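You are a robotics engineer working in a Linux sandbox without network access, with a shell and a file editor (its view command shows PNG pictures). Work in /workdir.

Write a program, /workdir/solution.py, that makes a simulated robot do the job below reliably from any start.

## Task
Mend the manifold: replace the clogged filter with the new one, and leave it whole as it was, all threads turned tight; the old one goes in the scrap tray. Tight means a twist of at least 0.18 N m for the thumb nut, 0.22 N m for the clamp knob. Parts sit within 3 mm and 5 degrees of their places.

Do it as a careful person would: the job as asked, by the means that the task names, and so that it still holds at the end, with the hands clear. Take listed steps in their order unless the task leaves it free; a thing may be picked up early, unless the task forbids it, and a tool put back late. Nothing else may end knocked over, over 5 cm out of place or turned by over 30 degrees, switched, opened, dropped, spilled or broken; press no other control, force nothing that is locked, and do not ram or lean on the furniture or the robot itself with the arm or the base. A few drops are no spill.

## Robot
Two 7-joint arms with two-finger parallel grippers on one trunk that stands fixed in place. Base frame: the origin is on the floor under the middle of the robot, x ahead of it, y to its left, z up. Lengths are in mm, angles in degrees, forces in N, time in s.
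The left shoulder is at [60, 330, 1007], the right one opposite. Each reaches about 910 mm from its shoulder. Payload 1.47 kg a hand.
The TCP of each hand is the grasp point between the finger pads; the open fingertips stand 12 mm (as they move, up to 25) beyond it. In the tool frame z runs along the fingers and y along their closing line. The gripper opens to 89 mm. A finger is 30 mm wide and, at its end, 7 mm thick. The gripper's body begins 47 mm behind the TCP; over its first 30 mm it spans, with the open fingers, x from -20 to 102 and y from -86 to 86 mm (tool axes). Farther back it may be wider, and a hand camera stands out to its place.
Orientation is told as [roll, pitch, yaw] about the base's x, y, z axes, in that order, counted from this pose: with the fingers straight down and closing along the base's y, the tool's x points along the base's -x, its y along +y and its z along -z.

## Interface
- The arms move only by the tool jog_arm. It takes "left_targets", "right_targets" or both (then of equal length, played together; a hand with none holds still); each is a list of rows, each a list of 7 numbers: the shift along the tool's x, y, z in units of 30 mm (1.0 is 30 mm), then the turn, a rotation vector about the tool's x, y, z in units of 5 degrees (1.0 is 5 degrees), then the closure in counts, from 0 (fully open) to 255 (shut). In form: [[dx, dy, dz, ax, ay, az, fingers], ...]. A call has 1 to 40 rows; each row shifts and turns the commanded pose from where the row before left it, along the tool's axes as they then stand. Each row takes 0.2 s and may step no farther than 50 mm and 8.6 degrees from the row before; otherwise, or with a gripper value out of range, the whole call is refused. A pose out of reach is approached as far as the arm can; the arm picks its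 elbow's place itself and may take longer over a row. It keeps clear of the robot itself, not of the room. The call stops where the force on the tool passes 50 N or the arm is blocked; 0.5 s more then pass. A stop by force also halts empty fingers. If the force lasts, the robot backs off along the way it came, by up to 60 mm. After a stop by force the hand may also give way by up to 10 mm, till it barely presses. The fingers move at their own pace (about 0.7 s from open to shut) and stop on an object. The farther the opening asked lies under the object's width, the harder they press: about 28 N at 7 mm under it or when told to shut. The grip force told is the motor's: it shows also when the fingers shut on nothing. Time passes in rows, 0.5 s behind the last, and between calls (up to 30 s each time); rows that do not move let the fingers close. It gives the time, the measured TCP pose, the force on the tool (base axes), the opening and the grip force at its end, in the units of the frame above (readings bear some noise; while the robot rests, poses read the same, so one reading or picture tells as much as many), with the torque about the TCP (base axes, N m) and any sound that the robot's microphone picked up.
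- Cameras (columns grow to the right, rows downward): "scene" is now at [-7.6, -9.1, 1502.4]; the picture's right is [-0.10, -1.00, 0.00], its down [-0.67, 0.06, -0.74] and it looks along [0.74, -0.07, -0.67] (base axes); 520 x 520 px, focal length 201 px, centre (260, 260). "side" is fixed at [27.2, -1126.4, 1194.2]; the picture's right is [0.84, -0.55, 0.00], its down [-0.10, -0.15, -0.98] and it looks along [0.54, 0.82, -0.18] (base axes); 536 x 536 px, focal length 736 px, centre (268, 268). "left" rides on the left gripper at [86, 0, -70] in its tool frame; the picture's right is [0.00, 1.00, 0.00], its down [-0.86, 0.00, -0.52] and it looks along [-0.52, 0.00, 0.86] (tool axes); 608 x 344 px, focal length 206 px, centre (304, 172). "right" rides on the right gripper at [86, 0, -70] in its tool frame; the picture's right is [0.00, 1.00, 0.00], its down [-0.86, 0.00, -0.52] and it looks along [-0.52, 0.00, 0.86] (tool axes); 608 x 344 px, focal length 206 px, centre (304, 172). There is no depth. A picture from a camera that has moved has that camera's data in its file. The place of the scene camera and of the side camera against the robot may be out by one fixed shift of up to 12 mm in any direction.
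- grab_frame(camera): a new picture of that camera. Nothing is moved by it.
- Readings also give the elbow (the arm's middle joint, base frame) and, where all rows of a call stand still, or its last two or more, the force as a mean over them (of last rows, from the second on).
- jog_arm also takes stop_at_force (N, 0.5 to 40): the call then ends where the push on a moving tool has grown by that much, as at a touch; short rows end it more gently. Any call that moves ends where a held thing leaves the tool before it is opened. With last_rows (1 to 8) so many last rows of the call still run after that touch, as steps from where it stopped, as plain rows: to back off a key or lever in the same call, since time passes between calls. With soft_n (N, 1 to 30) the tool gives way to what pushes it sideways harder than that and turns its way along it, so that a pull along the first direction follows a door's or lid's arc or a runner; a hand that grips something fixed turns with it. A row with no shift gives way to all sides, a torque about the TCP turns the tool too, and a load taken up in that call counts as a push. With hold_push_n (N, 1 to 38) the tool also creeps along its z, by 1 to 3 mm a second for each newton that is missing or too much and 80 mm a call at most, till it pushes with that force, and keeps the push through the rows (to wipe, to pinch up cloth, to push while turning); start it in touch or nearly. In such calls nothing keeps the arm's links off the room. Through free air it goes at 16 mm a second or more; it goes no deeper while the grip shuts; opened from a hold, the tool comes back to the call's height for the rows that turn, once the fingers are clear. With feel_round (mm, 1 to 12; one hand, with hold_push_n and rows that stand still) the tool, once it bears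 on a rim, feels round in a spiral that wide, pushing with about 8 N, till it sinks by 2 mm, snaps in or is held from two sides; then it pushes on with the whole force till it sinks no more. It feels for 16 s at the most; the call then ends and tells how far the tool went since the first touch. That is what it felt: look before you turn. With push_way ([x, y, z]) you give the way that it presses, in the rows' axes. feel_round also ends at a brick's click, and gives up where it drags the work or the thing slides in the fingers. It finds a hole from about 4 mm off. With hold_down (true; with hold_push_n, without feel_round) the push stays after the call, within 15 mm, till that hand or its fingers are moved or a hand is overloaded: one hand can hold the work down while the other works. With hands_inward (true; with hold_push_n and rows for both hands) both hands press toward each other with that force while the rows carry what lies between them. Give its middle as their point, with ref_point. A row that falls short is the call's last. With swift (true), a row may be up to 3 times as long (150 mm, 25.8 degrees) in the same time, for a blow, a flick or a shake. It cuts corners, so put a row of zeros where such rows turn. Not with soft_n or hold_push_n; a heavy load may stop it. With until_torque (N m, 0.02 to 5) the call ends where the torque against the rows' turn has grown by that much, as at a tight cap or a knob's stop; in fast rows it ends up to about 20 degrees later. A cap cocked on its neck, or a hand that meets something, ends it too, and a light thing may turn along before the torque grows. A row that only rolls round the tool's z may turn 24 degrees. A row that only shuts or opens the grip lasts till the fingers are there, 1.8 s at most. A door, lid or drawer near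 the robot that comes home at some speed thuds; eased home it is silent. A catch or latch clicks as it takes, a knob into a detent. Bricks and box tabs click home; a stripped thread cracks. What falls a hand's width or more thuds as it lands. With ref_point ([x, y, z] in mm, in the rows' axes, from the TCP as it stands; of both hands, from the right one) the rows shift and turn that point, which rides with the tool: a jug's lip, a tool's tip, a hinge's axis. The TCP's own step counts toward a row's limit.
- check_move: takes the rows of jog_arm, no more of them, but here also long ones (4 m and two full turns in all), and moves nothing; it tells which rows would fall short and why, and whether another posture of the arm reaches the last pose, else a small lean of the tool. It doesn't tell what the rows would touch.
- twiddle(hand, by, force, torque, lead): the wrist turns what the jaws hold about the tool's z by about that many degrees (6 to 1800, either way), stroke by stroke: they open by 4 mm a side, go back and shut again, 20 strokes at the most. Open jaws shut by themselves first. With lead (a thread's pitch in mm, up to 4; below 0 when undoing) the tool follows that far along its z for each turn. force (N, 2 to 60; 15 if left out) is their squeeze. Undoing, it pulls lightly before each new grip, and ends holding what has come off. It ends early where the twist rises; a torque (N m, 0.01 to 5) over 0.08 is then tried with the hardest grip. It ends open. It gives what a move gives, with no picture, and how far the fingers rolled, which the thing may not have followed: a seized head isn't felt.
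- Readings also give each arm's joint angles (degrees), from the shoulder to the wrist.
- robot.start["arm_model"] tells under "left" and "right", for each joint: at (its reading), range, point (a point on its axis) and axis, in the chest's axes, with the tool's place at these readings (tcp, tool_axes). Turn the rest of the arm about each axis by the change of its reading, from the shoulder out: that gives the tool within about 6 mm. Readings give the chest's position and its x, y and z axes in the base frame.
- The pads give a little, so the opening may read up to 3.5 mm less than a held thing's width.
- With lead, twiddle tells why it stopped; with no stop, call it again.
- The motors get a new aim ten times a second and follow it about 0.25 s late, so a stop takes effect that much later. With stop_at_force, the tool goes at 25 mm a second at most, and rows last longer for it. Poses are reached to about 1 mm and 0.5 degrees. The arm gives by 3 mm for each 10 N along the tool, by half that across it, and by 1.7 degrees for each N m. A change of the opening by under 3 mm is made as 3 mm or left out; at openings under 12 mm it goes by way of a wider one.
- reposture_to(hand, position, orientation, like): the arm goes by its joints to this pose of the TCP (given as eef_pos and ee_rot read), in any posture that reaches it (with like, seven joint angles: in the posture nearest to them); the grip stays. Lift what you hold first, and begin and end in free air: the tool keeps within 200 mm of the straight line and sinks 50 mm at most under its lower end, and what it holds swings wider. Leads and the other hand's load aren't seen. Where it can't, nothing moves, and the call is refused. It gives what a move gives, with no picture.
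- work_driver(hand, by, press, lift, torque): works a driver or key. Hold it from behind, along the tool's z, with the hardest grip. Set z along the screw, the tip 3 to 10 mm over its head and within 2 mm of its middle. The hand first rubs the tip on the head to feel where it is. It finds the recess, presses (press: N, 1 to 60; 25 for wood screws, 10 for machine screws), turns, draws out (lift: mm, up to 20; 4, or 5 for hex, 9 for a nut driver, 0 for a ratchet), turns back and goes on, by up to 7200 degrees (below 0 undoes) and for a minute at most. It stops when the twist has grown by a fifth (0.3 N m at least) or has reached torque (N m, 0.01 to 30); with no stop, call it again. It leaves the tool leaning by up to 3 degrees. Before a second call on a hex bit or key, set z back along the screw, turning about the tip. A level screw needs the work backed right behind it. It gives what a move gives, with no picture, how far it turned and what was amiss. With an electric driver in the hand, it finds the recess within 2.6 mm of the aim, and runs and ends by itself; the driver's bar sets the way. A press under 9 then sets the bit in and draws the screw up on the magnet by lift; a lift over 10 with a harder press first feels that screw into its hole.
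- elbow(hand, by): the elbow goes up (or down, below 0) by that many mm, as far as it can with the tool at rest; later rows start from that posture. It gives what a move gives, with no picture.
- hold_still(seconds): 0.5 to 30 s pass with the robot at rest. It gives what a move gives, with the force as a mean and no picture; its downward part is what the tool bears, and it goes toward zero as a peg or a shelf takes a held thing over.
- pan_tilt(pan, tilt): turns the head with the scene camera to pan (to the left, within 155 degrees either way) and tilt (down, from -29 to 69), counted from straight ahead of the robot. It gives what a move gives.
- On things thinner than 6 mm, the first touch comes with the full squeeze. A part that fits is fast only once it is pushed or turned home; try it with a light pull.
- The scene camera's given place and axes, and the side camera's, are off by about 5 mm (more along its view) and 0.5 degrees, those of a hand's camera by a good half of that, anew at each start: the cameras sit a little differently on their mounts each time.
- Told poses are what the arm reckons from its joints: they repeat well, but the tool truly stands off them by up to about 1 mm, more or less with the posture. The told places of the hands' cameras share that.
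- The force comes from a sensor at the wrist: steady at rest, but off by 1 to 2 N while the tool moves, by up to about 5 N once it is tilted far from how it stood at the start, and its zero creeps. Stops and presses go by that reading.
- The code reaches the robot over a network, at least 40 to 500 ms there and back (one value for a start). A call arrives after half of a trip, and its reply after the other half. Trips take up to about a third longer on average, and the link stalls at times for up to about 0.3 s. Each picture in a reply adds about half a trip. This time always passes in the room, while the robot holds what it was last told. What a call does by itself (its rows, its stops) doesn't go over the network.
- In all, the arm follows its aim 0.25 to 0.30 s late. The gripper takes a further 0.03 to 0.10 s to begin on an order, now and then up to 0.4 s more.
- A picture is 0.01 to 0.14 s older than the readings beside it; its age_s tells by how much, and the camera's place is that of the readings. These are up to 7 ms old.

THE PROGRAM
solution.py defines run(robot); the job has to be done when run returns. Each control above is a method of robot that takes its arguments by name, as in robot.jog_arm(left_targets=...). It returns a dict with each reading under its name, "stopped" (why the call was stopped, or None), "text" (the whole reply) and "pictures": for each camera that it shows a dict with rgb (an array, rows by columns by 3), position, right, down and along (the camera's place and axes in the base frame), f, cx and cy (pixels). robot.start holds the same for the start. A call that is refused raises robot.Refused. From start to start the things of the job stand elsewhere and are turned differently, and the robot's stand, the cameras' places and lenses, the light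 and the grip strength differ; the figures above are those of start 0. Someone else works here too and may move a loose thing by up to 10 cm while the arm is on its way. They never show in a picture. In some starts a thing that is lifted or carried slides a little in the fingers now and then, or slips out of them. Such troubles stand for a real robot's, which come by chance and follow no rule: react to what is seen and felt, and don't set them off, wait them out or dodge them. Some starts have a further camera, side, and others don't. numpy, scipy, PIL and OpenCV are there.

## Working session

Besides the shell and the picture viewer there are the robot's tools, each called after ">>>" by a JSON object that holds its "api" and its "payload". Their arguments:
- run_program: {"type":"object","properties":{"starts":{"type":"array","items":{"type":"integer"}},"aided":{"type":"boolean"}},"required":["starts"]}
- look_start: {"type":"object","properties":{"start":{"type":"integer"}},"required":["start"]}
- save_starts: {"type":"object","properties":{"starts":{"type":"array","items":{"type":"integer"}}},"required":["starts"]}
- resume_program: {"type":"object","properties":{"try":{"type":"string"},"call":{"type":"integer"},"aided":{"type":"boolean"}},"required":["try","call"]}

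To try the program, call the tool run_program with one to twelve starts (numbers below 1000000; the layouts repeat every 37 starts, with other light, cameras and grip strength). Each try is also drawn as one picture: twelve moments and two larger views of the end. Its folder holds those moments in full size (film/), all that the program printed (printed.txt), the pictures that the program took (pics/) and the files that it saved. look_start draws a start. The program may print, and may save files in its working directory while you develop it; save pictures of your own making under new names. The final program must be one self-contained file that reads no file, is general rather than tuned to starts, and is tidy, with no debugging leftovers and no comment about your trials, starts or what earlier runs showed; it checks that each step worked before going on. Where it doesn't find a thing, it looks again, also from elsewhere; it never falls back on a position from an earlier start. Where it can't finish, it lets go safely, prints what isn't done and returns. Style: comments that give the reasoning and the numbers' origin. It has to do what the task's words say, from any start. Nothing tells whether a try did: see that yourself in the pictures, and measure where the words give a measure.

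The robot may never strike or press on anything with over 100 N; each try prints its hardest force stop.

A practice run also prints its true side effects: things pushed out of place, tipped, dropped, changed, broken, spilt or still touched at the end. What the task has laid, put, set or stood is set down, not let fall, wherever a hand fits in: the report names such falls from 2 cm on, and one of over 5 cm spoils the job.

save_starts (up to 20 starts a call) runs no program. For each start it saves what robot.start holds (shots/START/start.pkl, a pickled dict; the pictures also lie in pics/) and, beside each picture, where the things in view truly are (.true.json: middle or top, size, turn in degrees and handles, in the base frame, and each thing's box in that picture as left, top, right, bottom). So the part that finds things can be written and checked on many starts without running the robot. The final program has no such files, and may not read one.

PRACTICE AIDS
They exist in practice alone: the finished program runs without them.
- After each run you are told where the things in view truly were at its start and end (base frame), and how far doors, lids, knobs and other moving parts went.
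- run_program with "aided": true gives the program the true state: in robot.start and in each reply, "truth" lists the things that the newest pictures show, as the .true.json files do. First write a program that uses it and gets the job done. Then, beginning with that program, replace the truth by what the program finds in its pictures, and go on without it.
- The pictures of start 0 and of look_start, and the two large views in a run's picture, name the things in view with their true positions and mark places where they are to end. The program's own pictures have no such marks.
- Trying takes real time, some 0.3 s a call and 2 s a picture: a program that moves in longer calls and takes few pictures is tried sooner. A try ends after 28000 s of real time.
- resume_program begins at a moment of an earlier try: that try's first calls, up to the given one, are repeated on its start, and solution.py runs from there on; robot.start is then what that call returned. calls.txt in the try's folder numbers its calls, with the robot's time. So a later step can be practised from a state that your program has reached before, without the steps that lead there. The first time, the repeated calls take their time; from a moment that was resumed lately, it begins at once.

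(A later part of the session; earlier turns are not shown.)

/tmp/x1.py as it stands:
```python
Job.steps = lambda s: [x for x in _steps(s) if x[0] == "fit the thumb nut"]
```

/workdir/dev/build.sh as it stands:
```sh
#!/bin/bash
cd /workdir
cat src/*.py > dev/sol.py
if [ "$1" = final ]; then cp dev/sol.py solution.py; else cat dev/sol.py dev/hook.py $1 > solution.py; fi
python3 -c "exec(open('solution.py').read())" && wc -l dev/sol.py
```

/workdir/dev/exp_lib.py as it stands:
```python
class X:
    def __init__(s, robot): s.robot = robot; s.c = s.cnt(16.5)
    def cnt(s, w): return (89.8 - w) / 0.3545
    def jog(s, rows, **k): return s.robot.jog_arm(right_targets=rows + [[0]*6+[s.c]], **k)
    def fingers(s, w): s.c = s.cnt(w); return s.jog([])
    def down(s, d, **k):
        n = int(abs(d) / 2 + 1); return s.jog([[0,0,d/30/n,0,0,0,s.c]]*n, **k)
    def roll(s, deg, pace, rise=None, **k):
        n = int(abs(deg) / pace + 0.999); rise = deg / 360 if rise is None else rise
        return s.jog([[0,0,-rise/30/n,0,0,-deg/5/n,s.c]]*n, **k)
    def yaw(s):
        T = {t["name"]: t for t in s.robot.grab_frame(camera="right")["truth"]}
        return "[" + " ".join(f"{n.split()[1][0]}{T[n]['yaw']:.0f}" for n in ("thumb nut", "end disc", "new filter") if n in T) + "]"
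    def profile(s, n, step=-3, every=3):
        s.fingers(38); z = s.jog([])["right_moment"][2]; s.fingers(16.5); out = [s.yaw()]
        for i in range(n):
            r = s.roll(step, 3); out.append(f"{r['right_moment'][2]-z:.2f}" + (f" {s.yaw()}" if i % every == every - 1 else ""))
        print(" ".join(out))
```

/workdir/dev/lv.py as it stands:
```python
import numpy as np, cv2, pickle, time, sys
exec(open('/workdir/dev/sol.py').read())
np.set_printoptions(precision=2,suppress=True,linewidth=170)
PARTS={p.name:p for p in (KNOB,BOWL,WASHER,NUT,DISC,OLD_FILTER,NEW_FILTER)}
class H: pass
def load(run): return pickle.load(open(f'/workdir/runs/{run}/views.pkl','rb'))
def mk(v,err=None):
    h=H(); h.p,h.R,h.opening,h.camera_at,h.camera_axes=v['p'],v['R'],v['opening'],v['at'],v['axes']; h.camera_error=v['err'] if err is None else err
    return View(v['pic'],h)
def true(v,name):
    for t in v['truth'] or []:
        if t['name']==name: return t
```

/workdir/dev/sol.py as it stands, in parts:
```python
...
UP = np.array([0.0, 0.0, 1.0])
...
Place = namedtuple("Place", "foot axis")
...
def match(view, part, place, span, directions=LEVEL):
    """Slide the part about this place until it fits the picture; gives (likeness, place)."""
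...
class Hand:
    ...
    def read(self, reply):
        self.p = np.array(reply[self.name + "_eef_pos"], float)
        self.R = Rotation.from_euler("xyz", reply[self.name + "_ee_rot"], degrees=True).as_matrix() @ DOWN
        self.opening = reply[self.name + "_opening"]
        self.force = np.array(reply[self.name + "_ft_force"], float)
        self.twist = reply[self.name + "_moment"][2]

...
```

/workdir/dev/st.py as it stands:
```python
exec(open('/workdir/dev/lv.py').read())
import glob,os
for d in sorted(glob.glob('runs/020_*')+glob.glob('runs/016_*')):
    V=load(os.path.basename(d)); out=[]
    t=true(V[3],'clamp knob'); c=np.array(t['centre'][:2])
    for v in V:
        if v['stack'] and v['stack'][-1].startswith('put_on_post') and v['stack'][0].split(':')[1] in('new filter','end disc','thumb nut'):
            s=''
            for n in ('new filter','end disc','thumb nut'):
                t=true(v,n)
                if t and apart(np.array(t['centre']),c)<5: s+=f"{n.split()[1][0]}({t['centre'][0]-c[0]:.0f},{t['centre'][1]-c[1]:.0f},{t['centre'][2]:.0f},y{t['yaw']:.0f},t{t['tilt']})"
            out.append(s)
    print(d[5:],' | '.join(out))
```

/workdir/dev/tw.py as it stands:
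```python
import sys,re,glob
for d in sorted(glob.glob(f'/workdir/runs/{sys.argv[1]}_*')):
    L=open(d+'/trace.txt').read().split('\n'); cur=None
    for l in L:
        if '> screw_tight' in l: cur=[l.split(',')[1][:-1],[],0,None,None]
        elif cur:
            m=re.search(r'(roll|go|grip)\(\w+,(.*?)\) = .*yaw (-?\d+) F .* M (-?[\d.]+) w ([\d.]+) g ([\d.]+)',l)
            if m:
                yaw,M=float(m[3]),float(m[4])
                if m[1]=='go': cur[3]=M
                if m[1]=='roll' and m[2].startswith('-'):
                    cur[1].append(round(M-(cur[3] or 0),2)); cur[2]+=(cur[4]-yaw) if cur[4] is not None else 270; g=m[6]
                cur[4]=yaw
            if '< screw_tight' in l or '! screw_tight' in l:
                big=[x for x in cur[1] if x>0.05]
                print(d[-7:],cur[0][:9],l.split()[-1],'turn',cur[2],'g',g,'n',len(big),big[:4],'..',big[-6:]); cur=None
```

```bash
cd /workdir; python3 dev/st.py 2>&1 | cut -c1-220; python3 dev/tw.py 016 | grep thumb | cut -c1-60; python3 - <<'E'
import pickle
V=pickle.load(open('/workdir/runs/033_start30/views.pkl','rb'))
print(V[-1]['truth'])
E
```

```text
016_start0 f(0,0,818,y-157,t0) | f(0,0,818,y-157,t0)d(0,0,851,y-74,t0) | f(0,0,818,y-157,t0)d(0,0,851,y-75,t0)n(0,0,859,y-17,t0)
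016_start19 f(1,0,818,y-77,t0) | f(1,0,818,y-77,t0)d(0,0,851,y-73,t0) | f(1,0,818,y-77,t0)d(0,0,851,y-74,t0)n(0,0,859,y-10,t0)
016_start22 f(0,0,818,y-49,t0) | f(0,0,818,y-49,t0)d(0,0,851,y-73,t0) | f(0,0,818,y-68,t0)d(0,0,851,y-117,t0)n(0,0,859,y-131,t0)
016_start23 
020_start23 f(0,0,818,y-168,t0) | f(0,0,818,y-168,t0)d(0,0,851,y-59,t0) | f(0,0,818,y-168,t0)d(0,0,851,y-60,t0)n(0,0,859,y-16,t0)
020_start24 f(0,1,818,y31,t0) | f(0,1,818,y31,t0)d(0,0,851,y-75,t0) | f(0,1,818,y31,t0)d(0,0,851,y-75,t0)n(0,0,859,y-15,t0)
020_start25 f(1,0,818,y66,t0) | f(1,0,818,y66,t0)d(0,0,851,y-52,t0) | f(1,0,818,y66,t0)d(0,0,851,y-53,t0)n(0,0,859,y-19,t0)
020_start26 f(1,1,818,y149,t0) | f(1,1,818,y149,t0)d(0,0,851,y-51,t0) | f(1,1,818,y149,t0)d(0,0,851,y-51,t0)n(0,0,859,y-17,t0)
020_start27 f(-1,-1,818,y64,t0) | f(-1,-1,818,y64,t0)d(0,0,851,y-42,t0) | f(-1,-1,818,y64,t0)d(0,0,851,y-43,t0)n(0,0,859,y-27,t0)
020_start28 f(1,-1,818,y127,t0) | f(1,-1,818,y127,t0)d(0,0,851,y-45,t0) | f(1,-1,818,y127,t0)d(0,0,851,y-45,t0)n(0,0,859,y-11,t0)
020_start29 f(0,1,818,y-43,t0) | f(0,1,818,y-43,t0)d(0,0,851,y-58,t0) | f(0,1,818,y-43,t0)d(0,0,851,y-58,t0)n(0,0,859,y-35,t0)
020_start30 f(-1,0,818,y7,t0) | f(-1,0,818,y7,t0)d(0,0,851,y-75,t0) | f(-1,0,818,y7,t0)d(0,0,851,y-75,t0)n(0,0,859,y-33,t0)
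020_start31 f(0,0,818,y4,t0) | f(0,0,818,y4,t0)d(0,0,851,y-75,t0) | f(0,0,818,y-12,t0)d(0,0,851,y-113,t0)n(0,0,859,y-121,t0)
020_start32 f(0,0,818,y-135,t0) | f(0,0,818,y-135,t0)d(0,0,851,y-74,t0) | f(0,0,818,y-135,t0)d(0,0,851,y-74,t0)n(0,0,859,y-30,t0)
020_start33 f(0,0,818,y58,t0) | f(0,0,818,y58,t0)d(0,0,851,y-74,t0) | f(0,0,818,y48,t0)d(0,0,851,y-98,t0)n(0,0,859,y-110,t0)
020_start35 f(1,0,818,y118,t0) | f(1,0,818,y118,t0)d(0,0,851,y-75,t0) | f(1,0,818,y118,t0)d(0,0,851,y-75,t0)n(0,0,859,y-15,t0)
_start0 thumb nut True turn 2140.0 g 26.8 n 10 [0.09, 0.09, 
start19 thumb nut True turn 2130.0 g 27.9 n 9 [0.07, 0.11, 0
start22 thumb nut True turn 2432.0 g 28.0 n 101 [0.06, 0.07,
[{'name': 'bowl seal', 'centre': [640.0, -100.0, 782.0], 'size': [54.0, 54.0, 4.0], 'yaw': -90.0, 'tilt': 0, 'foot_top_z': [780.0, 784.0]}, {'name': 'filter core', 'centre': [640.0, -100.0, 818.0], 'size': [20.0, 20.0, 60.0], 'yaw': -89.0, 'tilt': 0, 'foot_top_z': [788.0, 848.0]}, {'name': 'new filter', 'centre': [639.0, -100.0, 818.0], 'size': [28.0, 28.0, 60.0], 'yaw': 7.0, 'tilt': 0, 'foot_top_z': [788.0, 848.0]}, {'name': 'end disc', 'centre': [760.0, -290.0, 743.0], 'size': [32.0, 32.0, 6.0], 'yaw': -93.0, 'tilt': 0, 'foot_top_z': [740.0, 746.0]}, {'name': 'filter bowl', 'centre': [581.0, -400.0, 787.0], 'size': [51.0, 51.0, 94.0], 'yaw': -89.0, 'tilt': 0, 'foot_top_z': [740.0, 834.0]}, {'name': 'fiber washer', 'centre': [750.0, -209.0, 742.0], 'size': [22.0, 22.0, 4.0], 'yaw': -69.0, 'tilt': 0, 'foot_top_z': [740.0, 744.0]}, {'name': 'thumb nut', 'centre': [640.0, -100.0, 859.0], 'size': [26.0, 26.0, 11.0], 'yaw': -68.0, 'tilt': 0, 'foot_top_z': [854.0, 865.0]}, {'name': 'clamp knob', 'centre': [580.0, 39.0, 752.0], 'size': [38.0, 38.0, 25.0], 'yaw': 179.0, 'tilt': 0, 'foot_top_z': [740.0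, 765.0]}, {'name': 'clogged filter', 'centre': [721.0, 238.0, 774.0], 'size': [28.0, 28.0, 60.0], 'yaw': -96.0, 'tilt': 0, 'foot_top_z': [744.0, 804.0]}, {'name': 'scrap', 'top': [722.0, 234.0, 744.0], 'size': [144.0, 104.0], 'yaw': -99.0}, {'name': 'leaflet', 'centre': [1003.0, -196.0, 873.0], 'size': [420.0, 193.0, 265.0], 'yaw': -100.0, 'tilt': 0, 'foot_top_z': [740.0, 1005.0]}, {'name': 'scrap tray', 'centre': [722.0, 234.0, 755.0], 'size': [150.0, 110.0, 30.0], 'yaw': -99.0, 'tilt': 0, 'foot_top_z': [740.0, 770.0]}]
```

```bash
cd /workdir; for s in 31 33; do awk '/> screw_tight\(.*nut/,/< screw_tight/' runs/020_start$s/trace.txt | grep -E 'roll\(.*,-|grip' | sed -E 's/.*(roll|grip)\(([a-z]+),([^)]*)\).* z ([0-9.]+) yaw (-?[0-9]+) F \[([^]]*)\] M (-?[0-9.]+) w ([0-9.]+).*/\1 z\4 y\5 M\7/' | tr '\n' ';' | sed 's/roll //g'; echo; echo; done
```

```text
z886.0 y-289 M0.040;grip z886.2 y-19 M0.010;z885.4 y-289 M0.010;grip z886.6 y-19 M0.010;z885.6 y-289 M0.030;grip z885.0 y-19 M0.010;z883.9 y-289 M0.020;grip z882.8 y-19 M0.000;z881.9 y-289 M-0.030;grip z882.2 y-19 M0.000;z881.5 y-289 M-0.010;grip z882.2 y-19 M-0.020;z881.3 y-289 M-0.020;grip z882.3 y-19 M0.000;z881.7 y-258 M-0.060;z881.7 y-261 M0.060;z881.7 y-264 M0.040;z881.6 y-267 M0.040;z881.6 y-270 M0.050;z881.6 y-273 M0.050;z881.6 y-276 M0.040;z881.6 y-279 M0.060;z881.6 y-282 M0.090;z881.6 y-285 M0.060;z881.6 y-288 M0.040;grip z880.7 y-19 M0.020;z880.7 y-22 M0.070;z880.7 y-25 M0.080;z880.7 y-28 M0.070;z880.7 y-31 M0.080;z880.7 y-34 M0.080;z880.7 y-37 M0.070;z880.6 y-40 M0.080;z880.5 y-43 M0.080;z880.5 y-46 M0.080;z880.5 y-49 M0.080;z880.5 y-52 M0.050;z880.5 y-55 M0.050;z880.5 y-58 M0.080;z880.5 y-61 M0.110;z880.5 y-64 M0.090;z880.5 y-67 M0.100;z880.5 y-70 M0.100;z880.5 y-73 M0.110;z880.4 y-76 M0.120;z880.4 y-79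 M0.110;z880.4 y-82 M0.150;z880.4 y-85 M0.130;z880.4 y-88 M0.170;z880.4 y-91 M0.130;z880.4 y-94 M0.140;z880.4 y-97 M0.110;z880.3 y-100 M0.090;z880.3 y-103 M0.080;z880.3 y-106 M0.070;z880.3 y-109 M0.080;z880.3 y-112 M0.040;z880.3 y-115 M0.080;z880.3 y-118 M0.100;z880.3 y-121 M0.160;z880.4 y-124 M0.140;z880.4 y-127 M0.150;z880.4 y-130 M0.110;z880.4 y-133 M0.090;z880.3 y-136 M0.120;z880.3 y-139 M0.180;z880.3 y-142 M0.150;z880.3 y-145 M0.050;z880.5 y-148 M0.020;z880.6 y-151 M0.100;z880.7 y-154 M0.160;z880.8 y-157 M0.190;z880.9 y-160 M0.240;z880.9 y-162 M0.190;z880.9 y-165 M0.160;z880.9 y-168 M0.130;z881.0 y-171 M0.160;z881.1 y-174 M0.140;z881.2 y-177 M0.100;z881.3 y-180 M0.120;z881.4 y-183 M0.040;z881.4 y-186 M0.070;z881.5 y-189 M0.120;z881.4 y-192 M0.210;z881.4 y-193 M0.180;z881.3 y-196 M0.220;z881.5 y-198 M0.190;z881.5 y-201 M0.180;z881.5 y-204 M0.140;z881.5 y-207 M0.190;z881.5 y-210 M0.090;z881.5 y-213 M0.090;z881.5 y-216 M0.100;z881.5 y-219 M0.050;z881.5 y-222 M0.110;z881.5 y-225 M0.140;z881.5 y-228 M0.190;z881.5 y-231 M0.180;z881.4 y-234 M0.150;z881.4 y-237 M0.150;z881.2 y-240 M0.090;z881.2 y-243 M0.140;z881.2 y-246 M0.110;z881.2 y-249 M0.110;z881.2 y-252 M0.020;z881.2 y-255 M0.110;z881.2 y-258 M0.170;z881.2 y-261 M0.300;

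z885.9 y-293 M0.010;grip z886.8 y-23 M0.000;z886.4 y-293 M-0.030;grip z885.9 y-23 M0.000;z885.4 y-293 M0.010;grip z884.9 y-23 M-0.010;z884.3 y-293 M-0.010;grip z884.0 y-23 M0.010;z883.2 y-293 M0.030;grip z882.0 y-23 M0.000;z881.4 y-293 M-0.010;grip z881.1 y-23 M0.010;z880.6 y-293 M-0.020;grip z882.0 y-23 M-0.010;z881.5 y-264 M-0.010;z881.5 y-267 M0.050;z881.5 y-270 M0.040;z881.5 y-273 M0.050;z881.4 y-291 M-0.080;z881.4 y-293 M0.090;grip z881.3 y-23 M0.010;z881.2 y-26 M0.090;z881.2 y-29 M0.060;z881.2 y-32 M0.090;z881.2 y-35 M0.110;z881.2 y-38 M0.100;z881.2 y-41 M0.070;z881.2 y-44 M0.070;z881.2 y-47 M0.110;z881.2 y-50 M0.090;z881.2 y-53 M0.090;z881.2 y-56 M0.080;z881.2 y-59 M0.060;z881.2 y-62 M0.060;z881.1 y-65 M0.100;z881.0 y-68 M0.110;z881.0 y-71 M0.180;z881.0 y-74 M0.110;z881.0 y-77 M0.120;z881.0 y-80 M0.130;z881.0 y-83 M0.120;z881.0 y-86 M0.170;z881.0 y-89 M0.150;z881.0 y-92 M0.180;z881.0 y-95 M0.180;z881.0 y-98 M0.180;z881.0 y-101 M0.150;z881.0 y-104 M0.150;z880.9 y-107 M0.220;z880.9 y-109 M0.120;z880.9 y-112 M0.100;z880.9 y-115 M0.120;z880.9 y-118 M0.080;z880.9 y-121 M0.090;z880.9 y-124 M0.180;z880.9 y-127 M0.150;z880.8 y-130 M0.310;
```

```bash
cd /workdir; python3 dev/mkresume.py 020_start31 8 /tmp/x1.py; for r in 021_start31 022_start31 023_start30 024_start31 025_start31 026_start30 027_start31 028_start31 029_start31 030_start30 031_start30 032_start30; do echo "== $r: $(tail -n +1 runs/$r/printed.txt | cut -c1-420 | head -8)"; done; ls runs/033_start30
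```

```text
1471 dev/sol.py
call 281   521.6 #281 > bring(end disc,fn,fn)
== 021_start31: thumb nut [-90.0] -0.04/25.2 -0.04/25.2 -0.06/25.2 [-88.0] -0.06/25.2 -0.07/25.2 -0.06/25.2 [-82.0] -0.05/25.2 -0.06/25.2 -0.06/25.2 [-76.0] -0.05/25.2 -0.06/25.2 -0.06/25.2 [-70.0] -0.05/25.2 -0.05/25.2 -0.06/25.2 [-64.0] -0.06/25.2 -0.05/25.2 -0.04/25.2 [-58.0] -0.05/25.2 -0.04/25.2 -0.04/25.2 [-52.0] -0.04/25.2 -0.04/25.2 -0.04/25.2 [-46.0] -0.04/25.2 -0.03/25.2 -0.05/25.2 [-40.0] -0.04/25.2 -0.04/25.2 -0.03/25.2 
== 022_start31: thumb nut [-121.0] -0.09/25.2 -0.13/25.2 -0.11/25.2 [-120.0] -0.20/25.2 -0.19/25.2 -0.19/25.6 [-118.0] -0.19/25.6 -0.16/25.6 -0.18/25.6 [-116.0] -0.15/25.9 -0.14/25.9 -0.15/25.9 [-114.0] -0.14/25.9 -0.12/25.9 -0.12/25.9 [-112.0] -0.13/25.9 -0.08/25.9 -0.11/25.6 [-111.0] -0.05/25.6 -0.05/25.6 -0.08/25.2 [-111.0] -0.10/25.2 -0.11/25.2 -0.16/25.2 [-109.0] -0.16/25.2 -0.17/25.6 -0.11/25.6 [-107.0] -0.14/25.6 -0.14/25.6 -
== 023_start30: thumb nut [-33.0] -0.11/25.2 -0.18/25.2 -0.23/25.2 [-32.0] -0.19/25.2 -0.12/25.2 -0.14/25.2 [-26.0] -0.17/25.2 -0.11/25.2 -0.12/25.2 [-20.0] -0.10/25.2 -0.07/25.2 -0.06/25.2 [-14.0] -0.07/25.2 -0.04/25.2 -0.05/25.2 [-8.0] -0.03/25.2 -0.03/25.2 -0.02/25.2 [-2.0] -0.02/25.2 -0.02/25.2 -0.02/25.2 [4.0] -0.02/25.2 -0.01/25.2 -0.02/25.2 [10.0] -0.01/25.2 0.00/25.2 -0.01/25.2 [17.0] -0.02/25.2 -0.02/25.2 -0.01/25.2 [23.0]
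== 024_start31: thumb nut [-90 z859 854 d-90.0] -0.05 [-81 z859 854 d-90.0] -0.03 [-69 z859 854 d-89.0] -0.03 [-57 z859 854 d-89.0] -0.04 [-45 z859 854 d-88.0] -0.04 [-33 z859 854 d-88.0] -0.01 [-21 z859 854 d-88.0] 0.00 [-9 z859 854 d-88.0] 0.01 [3 z860 854 d-88.0] 0.02 [15 z860 854 d-88.0] 0.00 [27 z860 854 d-88.0] 0.02 [39 z860 854 d-88.0] 0.01 [51 z860 854 d-88.0] 0.02 [63 z860 854 d-88.0] 0.02 [75 z860 854 d-88.0] -0.03 [87 z86
== 025_start31: thumb nut [-121 z859 854 d-113.0] -0.19 [-121 z859 854 d-113.0] -0.13 [-120 z859 854 d-112.0] -0.14 [-120 z859 854 d-112.0] -0.10 [-119 z859 854 d-111.0] -0.08 [-119 z859 854 d-111.0] -0.21 [-118 z859 854 d-110.0] -0.09 [-117 z859 854 d-110.0] -0.01 [-117 z859 854 d-109.0] -0.21 [-116 z859 854 d-109.0] -0.12 [-116 z859 854 d-108.0] -0.18 [-115 z859 854 d-108.0] -0.19 [-114 z859 854 d-107.0] -0.02 [-114 z859 854 d-107
== 026_start30: thumb nut [-33 z859 854 d-75.0] -0.11 [-25 z859 854 d-75.0] -0.03 [-13 z859 854 d-75.0] 0.01 [-1 z859 854 d-75.0] 0.03 [12 z859 854 d-75.0] 0.03 [23 z860 854 d-75.0] 0.01 [36 z860 854 d-75.0] 0.03 [47 z860 854 d-75.0] 0.03 [59 z860 854 d-75.0] 0.01 [72 z860 854 d-75.0] 0.02 [84 z860 854 d-75.0] 0.00 [95 z860 854 d-75.0] -0.01 [107 z860 854 d-75.0] -0.01 [120 z860 854 d-75.0] 0.01 [131 z860 854 d-75.0] -0.01 [144 z860
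== 027_start31: thumb nut [-90 d-90.0] 0.07/25.6 0.09/25.6 [-96 d-91.0] 0.10/25.6 0.06/25.6 [-102 d-92.0] 0.13/25.6 0.17/25.6 [-108 d-94.0] 0.11/25.6 0.23/25.6 [-114 d-95.0] 0.12/25.6 0.14/25.6 [-120 d-97.0] 0.22/25.6 0.16/25.6 [-123 d-98.0] 0.14/25.6 0.15/25.9 [-125 d-100.0] 0.13/25.9 0.14/25.9 [-126 d-101.0] 0.11/25.9 0.07/25.6 [-126 d-101.0] 0.08/25.6 0.07/25.2 [-127 d-101.0] 0.14/25.2 0.15/25.2 [-128 d-102.0] 0.19/25.6 0.15/25.6
== 028_start31: clamp knob [-90 d-90.0] 0.18/38.2 0.14/37.4 [-96 d-90.0] 0.21/37.4 0.19/37.4 [-101 d-90.0] 0.29/38.2 0.30/38.2 [-107 d-90.0] 0.32/38.2 0.48/38.2 [-113 d-90.0]
== 029_start31: thumb nut [-90 d-90.0] [102 d-89.0] stop True [-75 d-90.0] 0.06/25.9 0.07/25.6 [-80 d-91.0] 0.06/25.6 0.05/25.6 [-80 d-91.0] 0.08/25.2 0.09/25.2 [-83 d-92.0] 0.08/25.2 0.11/25.2 [-89 d-93.0] 0.10/25.2 0.15/25.2 [-94 d-94.0] 0.08/25.2 0.10/25.2 [-100 d-96.0] 0.15/25.2 0.14/25.2 [-105 d-97.0] 0.14/25.2 0.09/25.2 [-110 d-98.0]
== 030_start30: thumb nut [-33 d-75.0] [140 d-75.0] stop True [-14 d-75.0] 0.06/25.2 0.15/25.2 [-19 d-75.0] 0.14/25.2 0.14/25.2 [-24 d-75.0] 0.17/25.2 0.23/25.2 [-29 d-75.0] 0.22/25.2 0.25/25.2 [-33 d-75.0] 0.25/25.6 0.26/25.6 [-34 d-75.0] 0.24/26.0 0.16/26.0 [-35 d-75.0] 0.13/26.0 0.12/26.0 [-35 d-75.0] 0.09/25.6 0.02/25.6 [-35 d-75.0]
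== 031_start30: [172 z865 d-90.0] [82 z860 d-90.0] stop True [-170 z859 d-90.0] 0.09 0.07 0.07 0.09 [178 z859 d-92.0] 0.08 0.10 0.08 0.13 [166 z859 d-94.0]
== 032_start30: 31.6 [n-33 d-75 f7]
0.22 [n-33 d-75 f7] 0.15 [n-33 d-75 f7] 0.27 [n-33 d-75 f7] [n-33 d-75 f7] 0.23 0.17 0.15 [n-33 d-75 f7] 0.11 -0.01 0.15 [n-34 d-75 f7] 0.23 0.27 0.26 [n-36 d-75 f7] 0.29 0.20 0.23 [n-37 d-75 f7] 0.18 0.17 0.08 [n-37 d-75 f7]
calls.txt
film
film.png
pics
printed.txt
solution.py
trace.txt
views.pkl
```

>>> {"api": "resume_program", "payload": {"try": "020_start31", "call": 281, "aided": true}}

```text
start 31: the program ran to its end; ended at 692 s after 89 calls; force stops 0; side effects: none; picture: runs/034_start31/film.png
truly, at the start (base frame, mm): bowl seal middle [640.0, -50.0, 782.0], turned -90.0 degrees; new filter middle [683.0, -320.0, 770.0], turned -21.0 degrees; filter bowl middle [640.0, -50.0, 831.0], turned -90.0 degrees; fiber washer middle [640.0, -50.0, 880.0], turned -90.0 degrees; clamp knob middle [640.0, -50.0, 894.0], turned -90.0 degrees; scrap top [615.0, 263.0, 744.0], turned -60.0 degrees
truly, at the end (base frame, mm): bowl seal middle [640.0, -50.0, 782.0], turned -90.0 degrees; new filter middle [640.0, -50.0, 818.0], turned 4.0 degrees; end disc middle [750.0, -189.0, 743.0], turned -88.0 degrees; filter bowl middle [581.0, 91.0, 787.0], turned -91.0 degrees; fiber washer middle [670.0, -200.0, 742.0], turned -88.0 degrees; thumb nut middle [640.0, -50.0, 859.0], turned -52.0 degrees; clamp knob middle [581.0, -190.0, 752.0], turned 169.0 degrees; clogged filter middle [611.0, 270.0, 774.0], turned -83.0 degrees; scrap top [615.0, 263.0, 744.0], turned -60.0 degrees; scrap tray middle [615.0, 263.0, 755.0], turned -60.0 degrees
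t 691.4 calls 368 views 7 cpu 2
```

```bash
cd /workdir; cat > dev/tl.sh <<'E'
#!/bin/bash
# tl.sh run part : compact tightening list
awk "/> screw_tight\(.*$2/,/< screw_tight/" runs/$1/trace.txt | grep -E 'roll\(.*,-|grip' | sed -E 's/.*(roll|grip)\(([a-z]+),([^)]*)\).* z ([0-9.]+) yaw (-?[0-9]+) F \[([^]]*)\] M (-?[0-9.]+) w ([0-9.]+).*/\1 \5:\7/' | tr '\n' ' ' | sed 's/roll //g'; echo
E
chmod +x dev/tl.sh; dev/tl.sh 034_start31 nut; python3 dev/tw.py 034; python3 - <<'E'
import pickle,glob
for r in ['034_start31','033_start30']+[d[14:] for d in sorted(glob.glob('/workdir/runs/020_*'))]:
    V=pickle.load(open(f'/workdir/runs/{r}/views.pkl','rb'))
    out=[]
    for v in V:
        if v['stack'] and v['stack'][0]=='bring:thumb nut' and any(s.startswith(('thread_on','put_on_post')) for s in v['stack']):
            T={t['name']:t for t in v['truth']}
            out.append(' '.join(f"{n}:{T[n]['yaw']:.0f}/{T[n]['tilt']}/{T[n]['centre']}" for n in ('thumb nut','filter core') if n in T))
    print(r,' | '.join(out[-2:]))
E
```

```text
-289:0.040 grip -19:0.020 -289:0.020 grip -19:0.020 -289:0.010 grip -19:0.010 -289:-0.010 grip -19:0.010 -289:0.030 grip -19:0.020 -289:-0.010 grip -19:0.010 -289:0.000 grip -19:0.010 -274:-0.140 -277:0.150 -280:0.170 -283:0.210 -286:0.160 -289:0.140 grip -19:-0.010 -22:0.080 -25:0.090 -28:0.170 -31:0.230 -33:0.230 -34:0.250 -36:0.210 -37:0.230 -39:0.250 -40:0.270 
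start31 thumb nut True turn 2181.0 g 21.8 n 15 [0.14, 0.16, 0.2, 0.15] .. [0.23, 0.25, 0.21, 0.23, 0.25, 0.27]
034_start31 thumb nut:-50/1/[639.0, -50.0, 917.0] filter core:-90/0/[640.0, -50.0, 818.0] | thumb nut:-52/0/[640.0, -50.0, 859.0]
033_start30 thumb nut:-68/0/[638.0, -100.0, 871.0] filter core:-89/0/[640.0, -100.0, 818.0] | thumb nut:-68/0/[640.0, -100.0, 859.0] filter core:-89/0/[640.0, -100.0, 818.0]
020_start23 thumb nut:-50/0/[639.0, -51.0, 916.0] | thumb nut:-16/0/[640.0, -50.0, 859.0]
020_start24 thumb nut:-48/1/[640.0, -50.0, 915.0] | thumb nut:-15/0/[640.0, -50.0, 859.0]
020_start25 thumb nut:-54/0/[640.0, -100.0, 916.0] | thumb nut:-19/0/[640.0, -100.0, 859.0]
020_start26 thumb nut:-49/0/[639.0, -50.0, 915.0] | thumb nut:-17/0/[640.0, -50.0, 859.0]
020_start27 thumb nut:-60/0/[640.0, -2.0, 871.0] filter core:-86/0/[640.0, 0.0, 818.0] | thumb nut:-27/0/[640.0, 0.0, 859.0] filter core:-86/0/[640.0, 0.0, 818.0]
020_start28 thumb nut:-44/0/[640.0, 0.0, 916.0] | thumb nut:-11/0/[640.0, 0.0, 859.0]
020_start29 thumb nut:-69/0/[690.0, -100.0, 916.0] | thumb nut:-35/0/[690.0, -100.0, 859.0]
020_start30 thumb nut:-68/0/[640.0, -100.0, 916.0] | thumb nut:-33/0/[640.0, -100.0, 859.0]
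020_start31 thumb nut:-50/1/[639.0, -50.0, 915.0] | thumb nut:-121/0/[640.0, -50.0, 859.0]
020_start32 thumb nut:-62/0/[640.0, -149.0, 916.0] | thumb nut:-30/0/[640.0, -150.0, 859.0]
020_start33 thumb nut:-53/0/[640.0, -100.0, 916.0] | thumb nut:-110/0/[640.0, -100.0, 859.0]
020_start35 thumb nut:-49/0/[639.0, -50.0, 915.0] | thumb nut:-15/0/[640.0, -50.0, 859.0]
```

```bash
cd /workdir; cat runs/032_start30/solution.py | tail -22; echo; tail -12 runs/031_start30/solution.py; grep -n "> bring" runs/020_start30/trace.txt runs/020_start31/trace.txt | cut -c1-90; head -3 runs/032_start30/calls.txt; cat runs/021_start31/solution.py | tail -20
```

```text
    def cnt(s, w): return (89.8 - w) / 0.3545
    def jog(s, rows, **k): return s.robot.jog_arm(right_targets=rows + [[0]*6+[s.c]], **k)
    def fingers(s, w): s.c = s.cnt(w); return s.jog([])
    def down(s, d, **k):
        n = int(abs(d) / 2 + 1); return s.jog([[0,0,d/30/n,0,0,0,s.c]]*n, **k)
    def roll(s, deg, pace, rise=None, **k):
        n = int(abs(deg) / pace + 0.999); rise = deg / 360 if rise is None else rise
        return s.jog([[0,0,-rise/30/n,0,0,-deg/5/n,s.c]]*n, **k)
    def yaw(s):
        T = {t["name"]: t for t in s.robot.grab_frame(camera="right")["truth"]}
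        return "[" + " ".join(f"{n.split()[1][0]}{T[n]['yaw']:.0f}" for n in ("thumb nut", "end disc", "new filter") if n in T) + "]"
    def profile(s, n, step=-3, every=3):
        s.fingers(38); z = s.jog([])["right_moment"][2]; s.fingers(16.5); out = [s.yaw()]
        for i in range(n):
            r = s.roll(step, 3); out.append(f"{r['right_moment'][2]-z:.2f}" + (f" {s.yaw()}" if i % every == every - 1 else ""))
        print(" ".join(out))
def run(robot):
    x = X(robot)
    x.fingers(46); x.roll(90, 23, 0); x.down(7); r = x.fingers(23); print(r["right_opening"], x.yaw())
    for i in range(3): r = x.roll(-3, 3, 0); print(r["right_moment"][2], x.yaw(), end=" ")
    x.fingers(46); x.down(-7)
    x.profile(15)

    def screw(pre=0):
        out = []
        jog([[0,0,1/30,0,0,0,shut]]*14, stop_at_force=5); out.append(yaw())
        if pre: roll(pre, 8, 0)
        for k in range(7):
            roll(-270 - (pre if k == 0 else 0), 23.9, -0.75 - (k == 0)); fingers(wide); z = roll(270, 23.9, 1.0*(k == 0))["right_moment"][2]; fingers(shut)
        out.append(yaw())
        r = roll(-270, 8, until_torque=0.1); out.append(f"stop {bool(r['stopped'])} " + yaw())
        for i in range(8):
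            r = roll(-3, 3); out.append(f"{r['right_moment'][2]-z:.2f}" + (f" {yaw()}" if i % 4 == 3 else ""))
        print(" ".join(out))
    screw()
runs/020_start30/trace.txt:62:   67.9 #40  > bring(clamp knob,fn,None)
runs/020_start30/trace.txt:149:  195.2 #105 > bring(fiber washer,fn,None)
runs/020_start30/trace.txt:192:  228.1 #126 > bring(filter bowl,fn,None)
runs/020_start30/trace.txt:237:  265.8 #147 > bring(thumb nut,fn,None)
runs/020_start30/trace.txt:324:  398.1 #212 > bring(end disc,fn,None)
runs/020_start30/trace.txt:368:  434.9 #233 > bring(clogged filter,fn,fn)
runs/020_start30/trace.txt:479:  520.6 #283 > bring(new filter,fn,fn)
runs/020_start30/trace.txt:539:  577.8 #311 > bring(end disc,fn,fn)
runs/020_start30/trace.txt:596:  626.9 #339 > bring(thumb nut,fn,fn)
runs/020_start30/trace.txt:700:  786.7 #416 > bring(filter bowl,fn,fn)
runs/020_start30/trace.txt:759:  843.8 #444 > bring(fiber washer,fn,fn)
runs/020_start30/trace.txt:816:  886.1 #472 > bring(clamp knob,fn,fn)
runs/020_start31/trace.txt:62:   68.5 #40  > bring(clamp knob,fn,None)
runs/020_start31/trace.txt:149:  193.6 #105 > bring(fiber washer,fn,None)
runs/020_start31/trace.txt:191:  224.8 #125 > bring(filter bowl,fn,None)
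runs/020_start31/trace.txt:235:  260.2 #145 > bring(thumb nut,fn,None)
runs/020_start31/trace.txt:324:  388.7 #212 > bring(end disc,fn,None)
runs/020_start31/trace.txt:368:  424.9 #233 > bring(clogged filter,fn,fn)
runs/020_start31/trace.txt:409:  462.9 #253 > bring(new filter,fn,fn)
runs/020_start31/trace.txt:468:  521.6 #281 > bring(end disc,fn,fn)
runs/020_start31/trace.txt:528:  572.4 #310 > bring(thumb nut,fn,fn)
runs/020_start31/trace.txt:718:  827.8 #474 > bring(filter bowl,fn,fn)
runs/020_start31/trace.txt:774:  890.0 #503 > bring(fiber washer,fn,fn)
runs/020_start31/trace.txt:831:  935.8 #531 > bring(clamp knob,fn,fn)
1 1.5 s jog_arm
2 4.8 s jog_arm
3 6.3 s jog_arm
def run(robot):
    w = robot.start["right_opening"]; name = "thumb nut" if w < 30 else "clamp knob"
    shut = (89.8 - (w - 9)) / 0.3545; wide = (89.8 - (w + 12)) / 0.3545
    def jog(rows, **k): return robot.jog_arm(right_targets=rows, **k)
    def yaw():
        return [t["yaw"] for t in robot.grab_frame(camera="right")["truth"] if t["name"] == name]
    r = jog([[0]*6+[wide]]); z = r["right_moment"][2]; jog([[0]*6+[shut]])
    out = [f"{yaw()}"]
    for i in range(30):
        r = jog([[0,0,0,0,0,-0.4,shut],[0]*6+[shut]])
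        out.append(f"{r['right_moment'][2]-z:.2f}/{r['right_opening']}" + (f" {yaw()}" if i % 3 == 2 else ""))
    print(name, " ".join(out))
```

```bash
cd /workdir; grep -n "< screw_tight" runs/020_start30/trace.txt runs/020_start31/trace.txt | cut -c1-90; cat dev/exp_lib.py > solution.py; cat >> solution.py <<'E'
def run(robot):
    x = X(robot)
    for k in range(6):
        x.fingers(46); z = x.jog([])["right_moment"][2]; x.down(7); x.fingers(23); out = [x.yaw()]
        for d in (-3, -3, -3, 3, 3, 3): out.append("%.2f" % (x.roll(d, 3, 0)["right_moment"][2] - z) + (x.yaw() if len(out) in (3, 6) else ""))
        x.fingers(46); x.down(-7); x.fingers(16.5); out.append("| nut")
        for d in (3, 3, 3): out.append("%.2f" % (x.roll(d, 3)["right_moment"][2] - z))
        print(" ".join(out))
E
```

```text
runs/020_start30/trace.txt:693:  783.7 #413    < screw_tight = True 
runs/020_start30/trace.txt:915: 1043.6 #550    < screw_tight = True 
runs/020_start31/trace.txt:711:  824.6 #471    < screw_tight = True 
runs/020_start31/trace.txt:934: 1094.5 #613    < screw_tight = True 
```

>>> {"api": "resume_program", "payload": {"try": "020_start30", "call": 413, "aided": true}}

```text
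start 30: the program ran to its end; ended at 906 s after 114 calls; force stops 0; side effects: mf nut is still touched; picture: runs/035_start30/film.png
truly, at the start (base frame, mm): bowl seal middle [640.0, -100.0, 782.0], turned -90.0 degrees; new filter middle [661.0, -277.0, 770.0], turned -11.0 degrees; filter bowl middle [640.0, -100.0, 831.0], turned -90.0 degrees; fiber washer middle [640.0, -100.0, 880.0], turned -90.0 degrees; clamp knob middle [640.0, -100.0, 894.0], turned -90.0 degrees; scrap top [722.0, 234.0, 744.0], turned -99.0 degrees
truly, at the end (base frame, mm): bowl seal middle [640.0, -100.0, 782.0], turned -90.0 degrees; new filter middle [639.0, -100.0, 818.0], turned 7.0 degrees; end disc middle [640.0, -100.0, 851.0], turned -54.0 degrees; filter bowl middle [581.0, -400.0, 787.0], turned -89.0 degrees; fiber washer middle [750.0, -209.0, 742.0], turned -69.0 degrees; thumb nut middle [640.0, -100.0, 860.0], turned 26.0 degrees; clamp knob middle [580.0, 39.0, 752.0], turned 179.0 degrees; clogged filter middle [721.0, 238.0, 774.0], turned -96.0 degrees; scrap top [722.0, 234.0, 744.0], turned -99.0 degrees; scrap tray middle [722.0, 234.0, 755.0], turned -99.0 degrees; leaflet middle [1003.0, -196.0, 873.0], turned -100.0 degrees
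[n-33 d-75 f7] 0.25 0.14 0.26[n-33 d-75 f7] -0.46 -0.46 -0.42[n-28 d-70 f7] | nut -0.02 -0.09 -0.15
[n-27 d-70 f7] 0.29 0.25 0.11[n-27 d-70 f7] -0.40 -0.33 -0.35[n-19 d-62 f7] | nut -0.04 -0.07 -0.07
[n-16 d-62 f7] 0.34 0.28 0.21[n-17 d-63 f7] -0.29 -0.26 -0.23[n-9 d-55 f7] | nut -0.02 -0.03 -0.01
[n0 d-55 f7] 0.17 0.21 0.23[n-8 d-63 f7] -0.19 -0.18 -0.06[n0 d-55 f7] | nut -0.03 -0.02 -0.01
[n9 d-55 f7] 0.01 0.02 0.02[n9 d-64 f7] -0.02 -0.02 0.01[n9 d-54 f7] | nut -0.01 0.00 -0.02
[n17 d-54 f7] 0.01 0.01 0.01[n17 d-62 f7] 0.01 0.01 0.01[n17 d-54 f7] | nut 0.02 0.00 0.00
```

```bash
cd /workdir; cat > dev/off.py <<'E'
exec(open('/workdir/dev/lv.py').read())
import glob,os
for d in sorted(glob.glob('runs/020_*')+glob.glob('runs/016_start[012]*')):
    V=load(os.path.basename(d)); out=[]; core=[]
    for v in V:
        t=true(v,'filter core')
        if t: core.append((v['stack'][0].split(':')[1][:3] if v['stack'] else '',int(t['yaw']),t['tilt'],*[int(c) for c in t['centre']]))
        if v['stack'] and v['stack'][-1].startswith('put_on_post') and v['stack'][0].split(':')[1] in('new filter','end disc'):
            p=PARTS[v['stack'][0].split(':')[1]]; view=mk(v)
            l,pl=match(view,p,Place(v['post']+p.seat*UP,UP),4)
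            out.append(f"{p.name[4:8]} {l:.2f} {(pl.foot-v['post'])[:2]}")
    c=[core[0]]+[b for a,b in zip(core,core[1:]) if a[1:]!=b[1:]] if core else []
    print(d[5:],' | '.join(out),c)
E
python3 dev/off.py
```

```text
016_start0 filt 0.67 [-0.29 -0.58] | disc 0.70 [-0.08  0.25] [('end', -90, 0, 690, -100, 818)]
016_start19 filt 0.84 [ 0.  -0.5] | disc 0.68 [ 0.17 -0.26] [('end', -90, 0, 690, -150, 818)]
016_start22 filt 0.68 [ 0.14 -0.43] | disc 0.72 [ 0.25 -0.17] [('end', -90, 0, 640, -150, 818)]
016_start23  [('end', -90, 0, 640, -50, 818)]
020_start23 filt 0.64 [ 0.44 -0.3 ] | disc 0.71 [ 0.   -0.51] [('end', -90, 0, 640, -50, 818)]
020_start24 filt 0.69 [0.46 0.3 ] | disc 0.74 [0.79 0.35] [('end', -90, 0, 640, -50, 818)]
020_start25 filt 0.67 [ 0.29 -0.15] | disc 0.68 [0.04 0.12] [('end', -90, 0, 640, -100, 818)]
020_start26 filt 0.67 [0.88 0.44] | disc 0.73 [-0.21 -0.25] [('end', -90, 0, 640, -50, 818)]
020_start27 filt 0.91 [-1.39 -0.59] | disc 0.76 [0.24 0.24] [('end', -90, 0, 640, 0, 818), ('new', -86, 0, 639, 0, 818), ('new', -86, 0, 640, 0, 818)]
020_start28 filt 0.82 [-0.17 -0.61] | disc 0.77 [ 0.13 -0.88] [('end', -90, 0, 640, 0, 818), ('new', -83, 0, 640, -1, 818), ('new', -83, 0, 640, 0, 818)]
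020_start29 filt 0.65 [0.44 0.68] | disc 0.66 [0.38 0.59] [('end', -90, 0, 690, -100, 818)]
020_start30 filt 0.67 [-0.97 -0.82] | disc 0.71 [-0.08 -0.46] [('end', -90, 0, 640, -100, 818), ('new', -85, 0, 640, -100, 818)]
020_start31 filt 0.68 [-0.15  0.15] | disc 0.78 [0.   0.38] [('end', -90, 0, 640, -50, 818)]
020_start32 filt 0.63 [0.3  0.15] | disc 0.68 [0.04 0.39] [('end', -90, 0, 640, -150, 818)]
020_start33 filt 0.66 [ 0.   -0.45] | disc 0.71 [0.26 0.39] [('end', -90, 0, 640, -100, 818)]
020_start35 filt 0.64 [ 0.73 -0.15] | disc 0.72 [0.04 0.5 ] [('end', -90, 0, 640, -50, 818)]
```

```bash
cd /workdir; cat runs/025_start31/printed.txt | fold -w 200; echo; cat runs/024_start31/printed.txt | cut -c1-900; echo; cat runs/022_start31/printed.txt; echo;  cat runs/027_start31/printed.txt; cat runs/031_start30/printed.txt; tail -22 runs/031_start30/solution.py | head -12
```

```text
thumb nut [-121 z859 854 d-113.0] -0.19 [-121 z859 854 d-113.0] -0.13 [-120 z859 854 d-112.0] -0.14 [-120 z859 854 d-112.0] -0.10 [-119 z859 854 d-111.0] -0.08 [-119 z859 854 d-111.0] -0.21 [-118 z859
 854 d-110.0] -0.09 [-117 z859 854 d-110.0] -0.01 [-117 z859 854 d-109.0] -0.21 [-116 z859 854 d-109.0] -0.12 [-116 z859 854 d-108.0] -0.18 [-115 z859 854 d-108.0] -0.19 [-114 z859 854 d-107.0] -0.02 
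[-114 z859 854 d-107.0] -0.21 [-113 z859 854 d-106.0] -0.12 [-112 z859 854 d-106.0] -0.06 [-112 z859 854 d-105.0] -0.21 [-111 z859 854 d-105.0] -0.10 [-111 z859 854 d-104.0] -0.10 [-110 z859 854 d-104
.0] -0.09 [-109 z859 854 d-103.0]

thumb nut [-90 z859 854 d-90.0] -0.05 [-81 z859 854 d-90.0] -0.03 [-69 z859 854 d-89.0] -0.03 [-57 z859 854 d-89.0] -0.04 [-45 z859 854 d-88.0] -0.04 [-33 z859 854 d-88.0] -0.01 [-21 z859 854 d-88.0] 0.00 [-9 z859 854 d-88.0] 0.01 [3 z860 854 d-88.0] 0.02 [15 z860 854 d-88.0] 0.00 [27 z860 854 d-88.0] 0.02 [39 z860 854 d-88.0] 0.01 [51 z860 854 d-88.0] 0.02 [63 z860 854 d-88.0] 0.02 [75 z860 854 d-88.0] -0.03 [87 z860 854 d-88.0] 0.03 [99 z860 854 d-88.0] 0.02 [111 z860 854 d-88.0] 0.00 [123 z860 854 d-88.0] -0.02 [135 z860 854 d-88.0] 0.01 [147 z860 854 d-88.0]

thumb nut [-121.0] -0.09/25.2 -0.13/25.2 -0.11/25.2 [-120.0] -0.20/25.2 -0.19/25.2 -0.19/25.6 [-118.0] -0.19/25.6 -0.16/25.6 -0.18/25.6 [-116.0] -0.15/25.9 -0.14/25.9 -0.15/25.9 [-114.0] -0.14/25.9 -0.12/25.9 -0.12/25.9 [-112.0] -0.13/25.9 -0.08/25.9 -0.11/25.6 [-111.0] -0.05/25.6 -0.05/25.6 -0.08/25.2 [-111.0] -0.10/25.2 -0.11/25.2 -0.16/25.2 [-109.0] -0.16/25.2 -0.17/25.6 -0.11/25.6 [-107.0] -0.14/25.6 -0.14/25.6 -0.09/25.6 [-104.0]

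thumb nut [-90 d-90.0] 0.07/25.6 0.09/25.6 [-96 d-91.0] 0.10/25.6 0.06/25.6 [-102 d-92.0] 0.13/25.6 0.17/25.6 [-108 d-94.0] 0.11/25.6 0.23/25.6 [-114 d-95.0] 0.12/25.6 0.14/25.6 [-120 d-97.0] 0.22/25.6 0.16/25.6 [-123 d-98.0] 0.14/25.6 0.15/25.9 [-125 d-100.0] 0.13/25.9 0.14/25.9 [-126 d-101.0] 0.11/25.9 0.07/25.6 [-126 d-101.0] 0.08/25.6 0.07/25.2 [-127 d-101.0] 0.14/25.2 0.15/25.2 [-128 d-102.0] 0.19/25.6 0.15/25.6 [-129 d-104.0] 0.14/25.6 0.20/25.9 [-131 d-105.0] 0.12/25.9 0.13/25.9 [-132 d-106.0] 0.13/25.9 0.10/25.6 [-132 d-106.0]
[172 z865 d-90.0] [82 z860 d-90.0] stop True [-170 z859 d-90.0] 0.09 0.07 0.07 0.09 [178 z859 d-92.0] 0.08 0.10 0.08 0.13 [166 z859 d-94.0]
    S = {"c": shut}
    def jog(rows, **k): return robot.jog_arm(right_targets=rows + [[0]*6+[S["c"]]], **k)
    def yaw():
        T = {t["name"]: t for t in robot.grab_frame(camera="right")["truth"]}
        n, d = T[name], T.get("end disc", {})
        return f"[{n['yaw']:.0f} z{n['centre'][2]:.0f} d{d.get('yaw')}]"
    def roll(deg, pace, rise=None, **k):
        n = int(abs(deg) / pace + 0.999); rise = deg / 360 if rise is None else rise
        return jog([[0,0,-rise/30/n,0,0,-deg/5/n,S["c"]]]*n, **k)
    def fingers(c): S["c"] = c; return jog([])
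    def screw(pre=0):
        out = []
```

```bash
cd /workdir; wc -l runs/021_start31/calls.txt; cat runs/021_start31/printed.txt | wc -w; sed -n 235,245p runs/020_start31/trace.txt | cut -c1-150; cat dev/exp_lib.py > solution.py; cat >> solution.py <<'E'
import pickle
def run(robot):
    x = X(robot); out = []
    def shot():
        x.fingers(60); r = robot.grab_frame(camera="right"); T = {t["name"]: t for t in r["truth"]}
        out.append((T["thumb nut"]["yaw"], T["thumb nut"]["centre"][2], T.get("end disc", {}).get("yaw"), r["pictures"]["right"], r["right_eef_pos"]))
        print(out[-1][:3], end=" ")
    shot()
    for k in range(7):
        x.fingers(16.5)
        for j in range(2): print("%.2f" % x.roll(15, 5)["right_moment"][2], end=" ")
        x.fingers(40); x.roll(-30, 15); shot()
    pickle.dump(out, open("z.pkl", "wb"))
E
```

```text
196 runs/021_start31/calls.txt
43
  260.2 #145 > bring(thumb nut,fn,None)
  260.2 #145  > take_off(thumb nut,fn)
  262.3 #146   go(right,([580.60 90.50 937.20],-156.00,0.10),pace=35) = True err [-0.50 -0.20 0.00] z 937.2 yaw -156 F [-0.40 -0.20 0.40] M 0.010 w 64
  266.6 #147   go(right,([639.76 -49.81 937.20],-289.20,0),pace=35) = True err [-0.56 -0.39 0.30] z 937.5 yaw -289 F [-0.40 0.00 0.50] M 0.010 w 64.4 
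  267.7 #148   go(right,([639.76 -49.81 927.76],-289.20,0),pace=35) = True err [-0.36 -0.19 -0.36] z 927.4 yaw -289 F [-0.30 -0.20 0.40] M 0.010 w 64.
  272.2 #150   go(right,([639.76 -49.81 882.76],-289.20,0),pace=4,touch=6) = True err [-0.06 0.41 0.34] z 883.1 yaw -289 F [-0.40 0.00 0.60] M 0.020 w
  273.3 #151   go(right,([639.76 -49.81 880.76],-289.20,0)) = True err [-0.36 0.11 0.44] z 881.2 yaw -289 F [-0.10 -0.20 0.50] M 0.020 w 40.3 g 0.0
  273.3 #151   > unscrew(right,thumb nut)
  274.4 #152    go(right,([639.76 -49.81 880.76],-289.20,0)) = True err [-0.26 0.11 0.54] z 881.3 yaw -289 F [-0.10 -0.10 0.60] M 0.010 w 40.3 g 0.0
  276.4 #153    grip(right,thumb nut,([639.76 -49.81 853.91],[0.00 0.00 1.00])) = True err [-0.06 0.21 -0.16] z 880.6 yaw -289 F [0.60 -0.20 0.60] M 0
  279.9 #154    roll(right,270,0.75) = True err [-0.06 0.11 -0.01] z 881.5 yaw -19 F [0.20 0.60 -0.90] M 0.050 w 25.2 g 21.7
```

>>> {"api": "resume_program", "payload": {"try": "020_start31", "call": 152, "aided": true}}

```text
start 31: the program crashed; ended at 276 s after 2 calls; force stops 0; side effects: none; picture: runs/036_start31/film.png
truly, at the start (base frame, mm): bowl seal middle [640.0, -50.0, 782.0], turned -90.0 degrees; new filter middle [683.0, -320.0, 770.0], turned -21.0 degrees; filter bowl middle [640.0, -50.0, 831.0], turned -90.0 degrees; fiber washer middle [640.0, -50.0, 880.0], turned -90.0 degrees; clamp knob middle [640.0, -50.0, 894.0], turned -90.0 degrees; scrap top [615.0, 263.0, 744.0], turned -60.0 degrees
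truly, at the end (base frame, mm): bowl seal middle [640.0, -50.0, 782.0], turned -90.0 degrees; new filter middle [683.0, -320.0, 770.0], turned -21.0 degrees; end disc middle [640.0, -50.0, 851.0], turned -90.0 degrees; filter bowl middle [581.0, 91.0, 787.0], turned -91.0 degrees; fiber washer middle [670.0, -200.0, 742.0], turned -88.0 degrees; thumb nut middle [640.0, -50.0, 859.0], turned -90.0 degrees; clamp knob middle [581.0, -190.0, 752.0], turned 169.0 degrees; clogged filter middle [640.0, -50.0, 818.0], turned -90.0 degrees; scrap top [615.0, 263.0, 744.0], turned -60.0 degrees; scrap tray middle [615.0, 263.0, 755.0], turned -60.0 degrees; leaflet middle [991.0, 28.0, 873.0], turned -82.0 degrees
Traceback (most recent call last):
  File "solution.py", line 26, in run
    shot()
    ~~~~^^
  File "solution.py", line 24, in shot
    out.append((T["thumb nut"]["yaw"], T["thumb nut"]["centre"][2], T.get("end disc", {}).get("yaw"), r["pictures"]["right"], r["right_eef_pos"]))
                                                                                                                              ~^^^^^^^^^^^^^^^^^
KeyError: 'right_eef_pos'
```

>>> {"api": "resume_program", "payload": {"try": "020_start30", "call": 413, "aided": true}}

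```text
start 30: the program crashed; ended at 785 s after 2 calls; force stops 0; side effects: none; picture: runs/037_start30/film.png
truly, at the start (base frame, mm): bowl seal middle [640.0, -100.0, 782.0], turned -90.0 degrees; new filter middle [661.0, -277.0, 770.0], turned -11.0 degrees; filter bowl middle [640.0, -100.0, 831.0], turned -90.0 degrees; fiber washer middle [640.0, -100.0, 880.0], turned -90.0 degrees; clamp knob middle [640.0, -100.0, 894.0], turned -90.0 degrees; scrap top [722.0, 234.0, 744.0], turned -99.0 degrees
truly, at the end (base frame, mm): bowl seal middle [640.0, -100.0, 782.0], turned -90.0 degrees; new filter middle [639.0, -100.0, 818.0], turned 7.0 degrees; end disc middle [640.0, -100.0, 851.0], turned -75.0 degrees; filter bowl middle [581.0, -400.0, 787.0], turned -89.0 degrees; fiber washer middle [750.0, -209.0, 742.0], turned -69.0 degrees; thumb nut middle [640.0, -100.0, 859.0], turned -33.0 degrees; clamp knob middle [580.0, 39.0, 752.0], turned 179.0 degrees; clogged filter middle [721.0, 238.0, 774.0], turned -96.0 degrees; scrap top [722.0, 234.0, 744.0], turned -99.0 degrees; scrap tray middle [722.0, 234.0, 755.0], turned -99.0 degrees; leaflet middle [1003.0, -196.0, 873.0], turned -100.0 degrees
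Traceback (most recent call last):
  File "solution.py", line 26, in run
    shot()
    ~~~~^^
  File "solution.py", line 24, in shot
    out.append((T["thumb nut"]["yaw"], T["thumb nut"]["centre"][2], T.get("end disc", {}).get("yaw"), r["pictures"]["right"], r["right_eef_pos"]))
                                                                                                                              ~^^^^^^^^^^^^^^^^^
KeyError: 'right_eef_pos'
```

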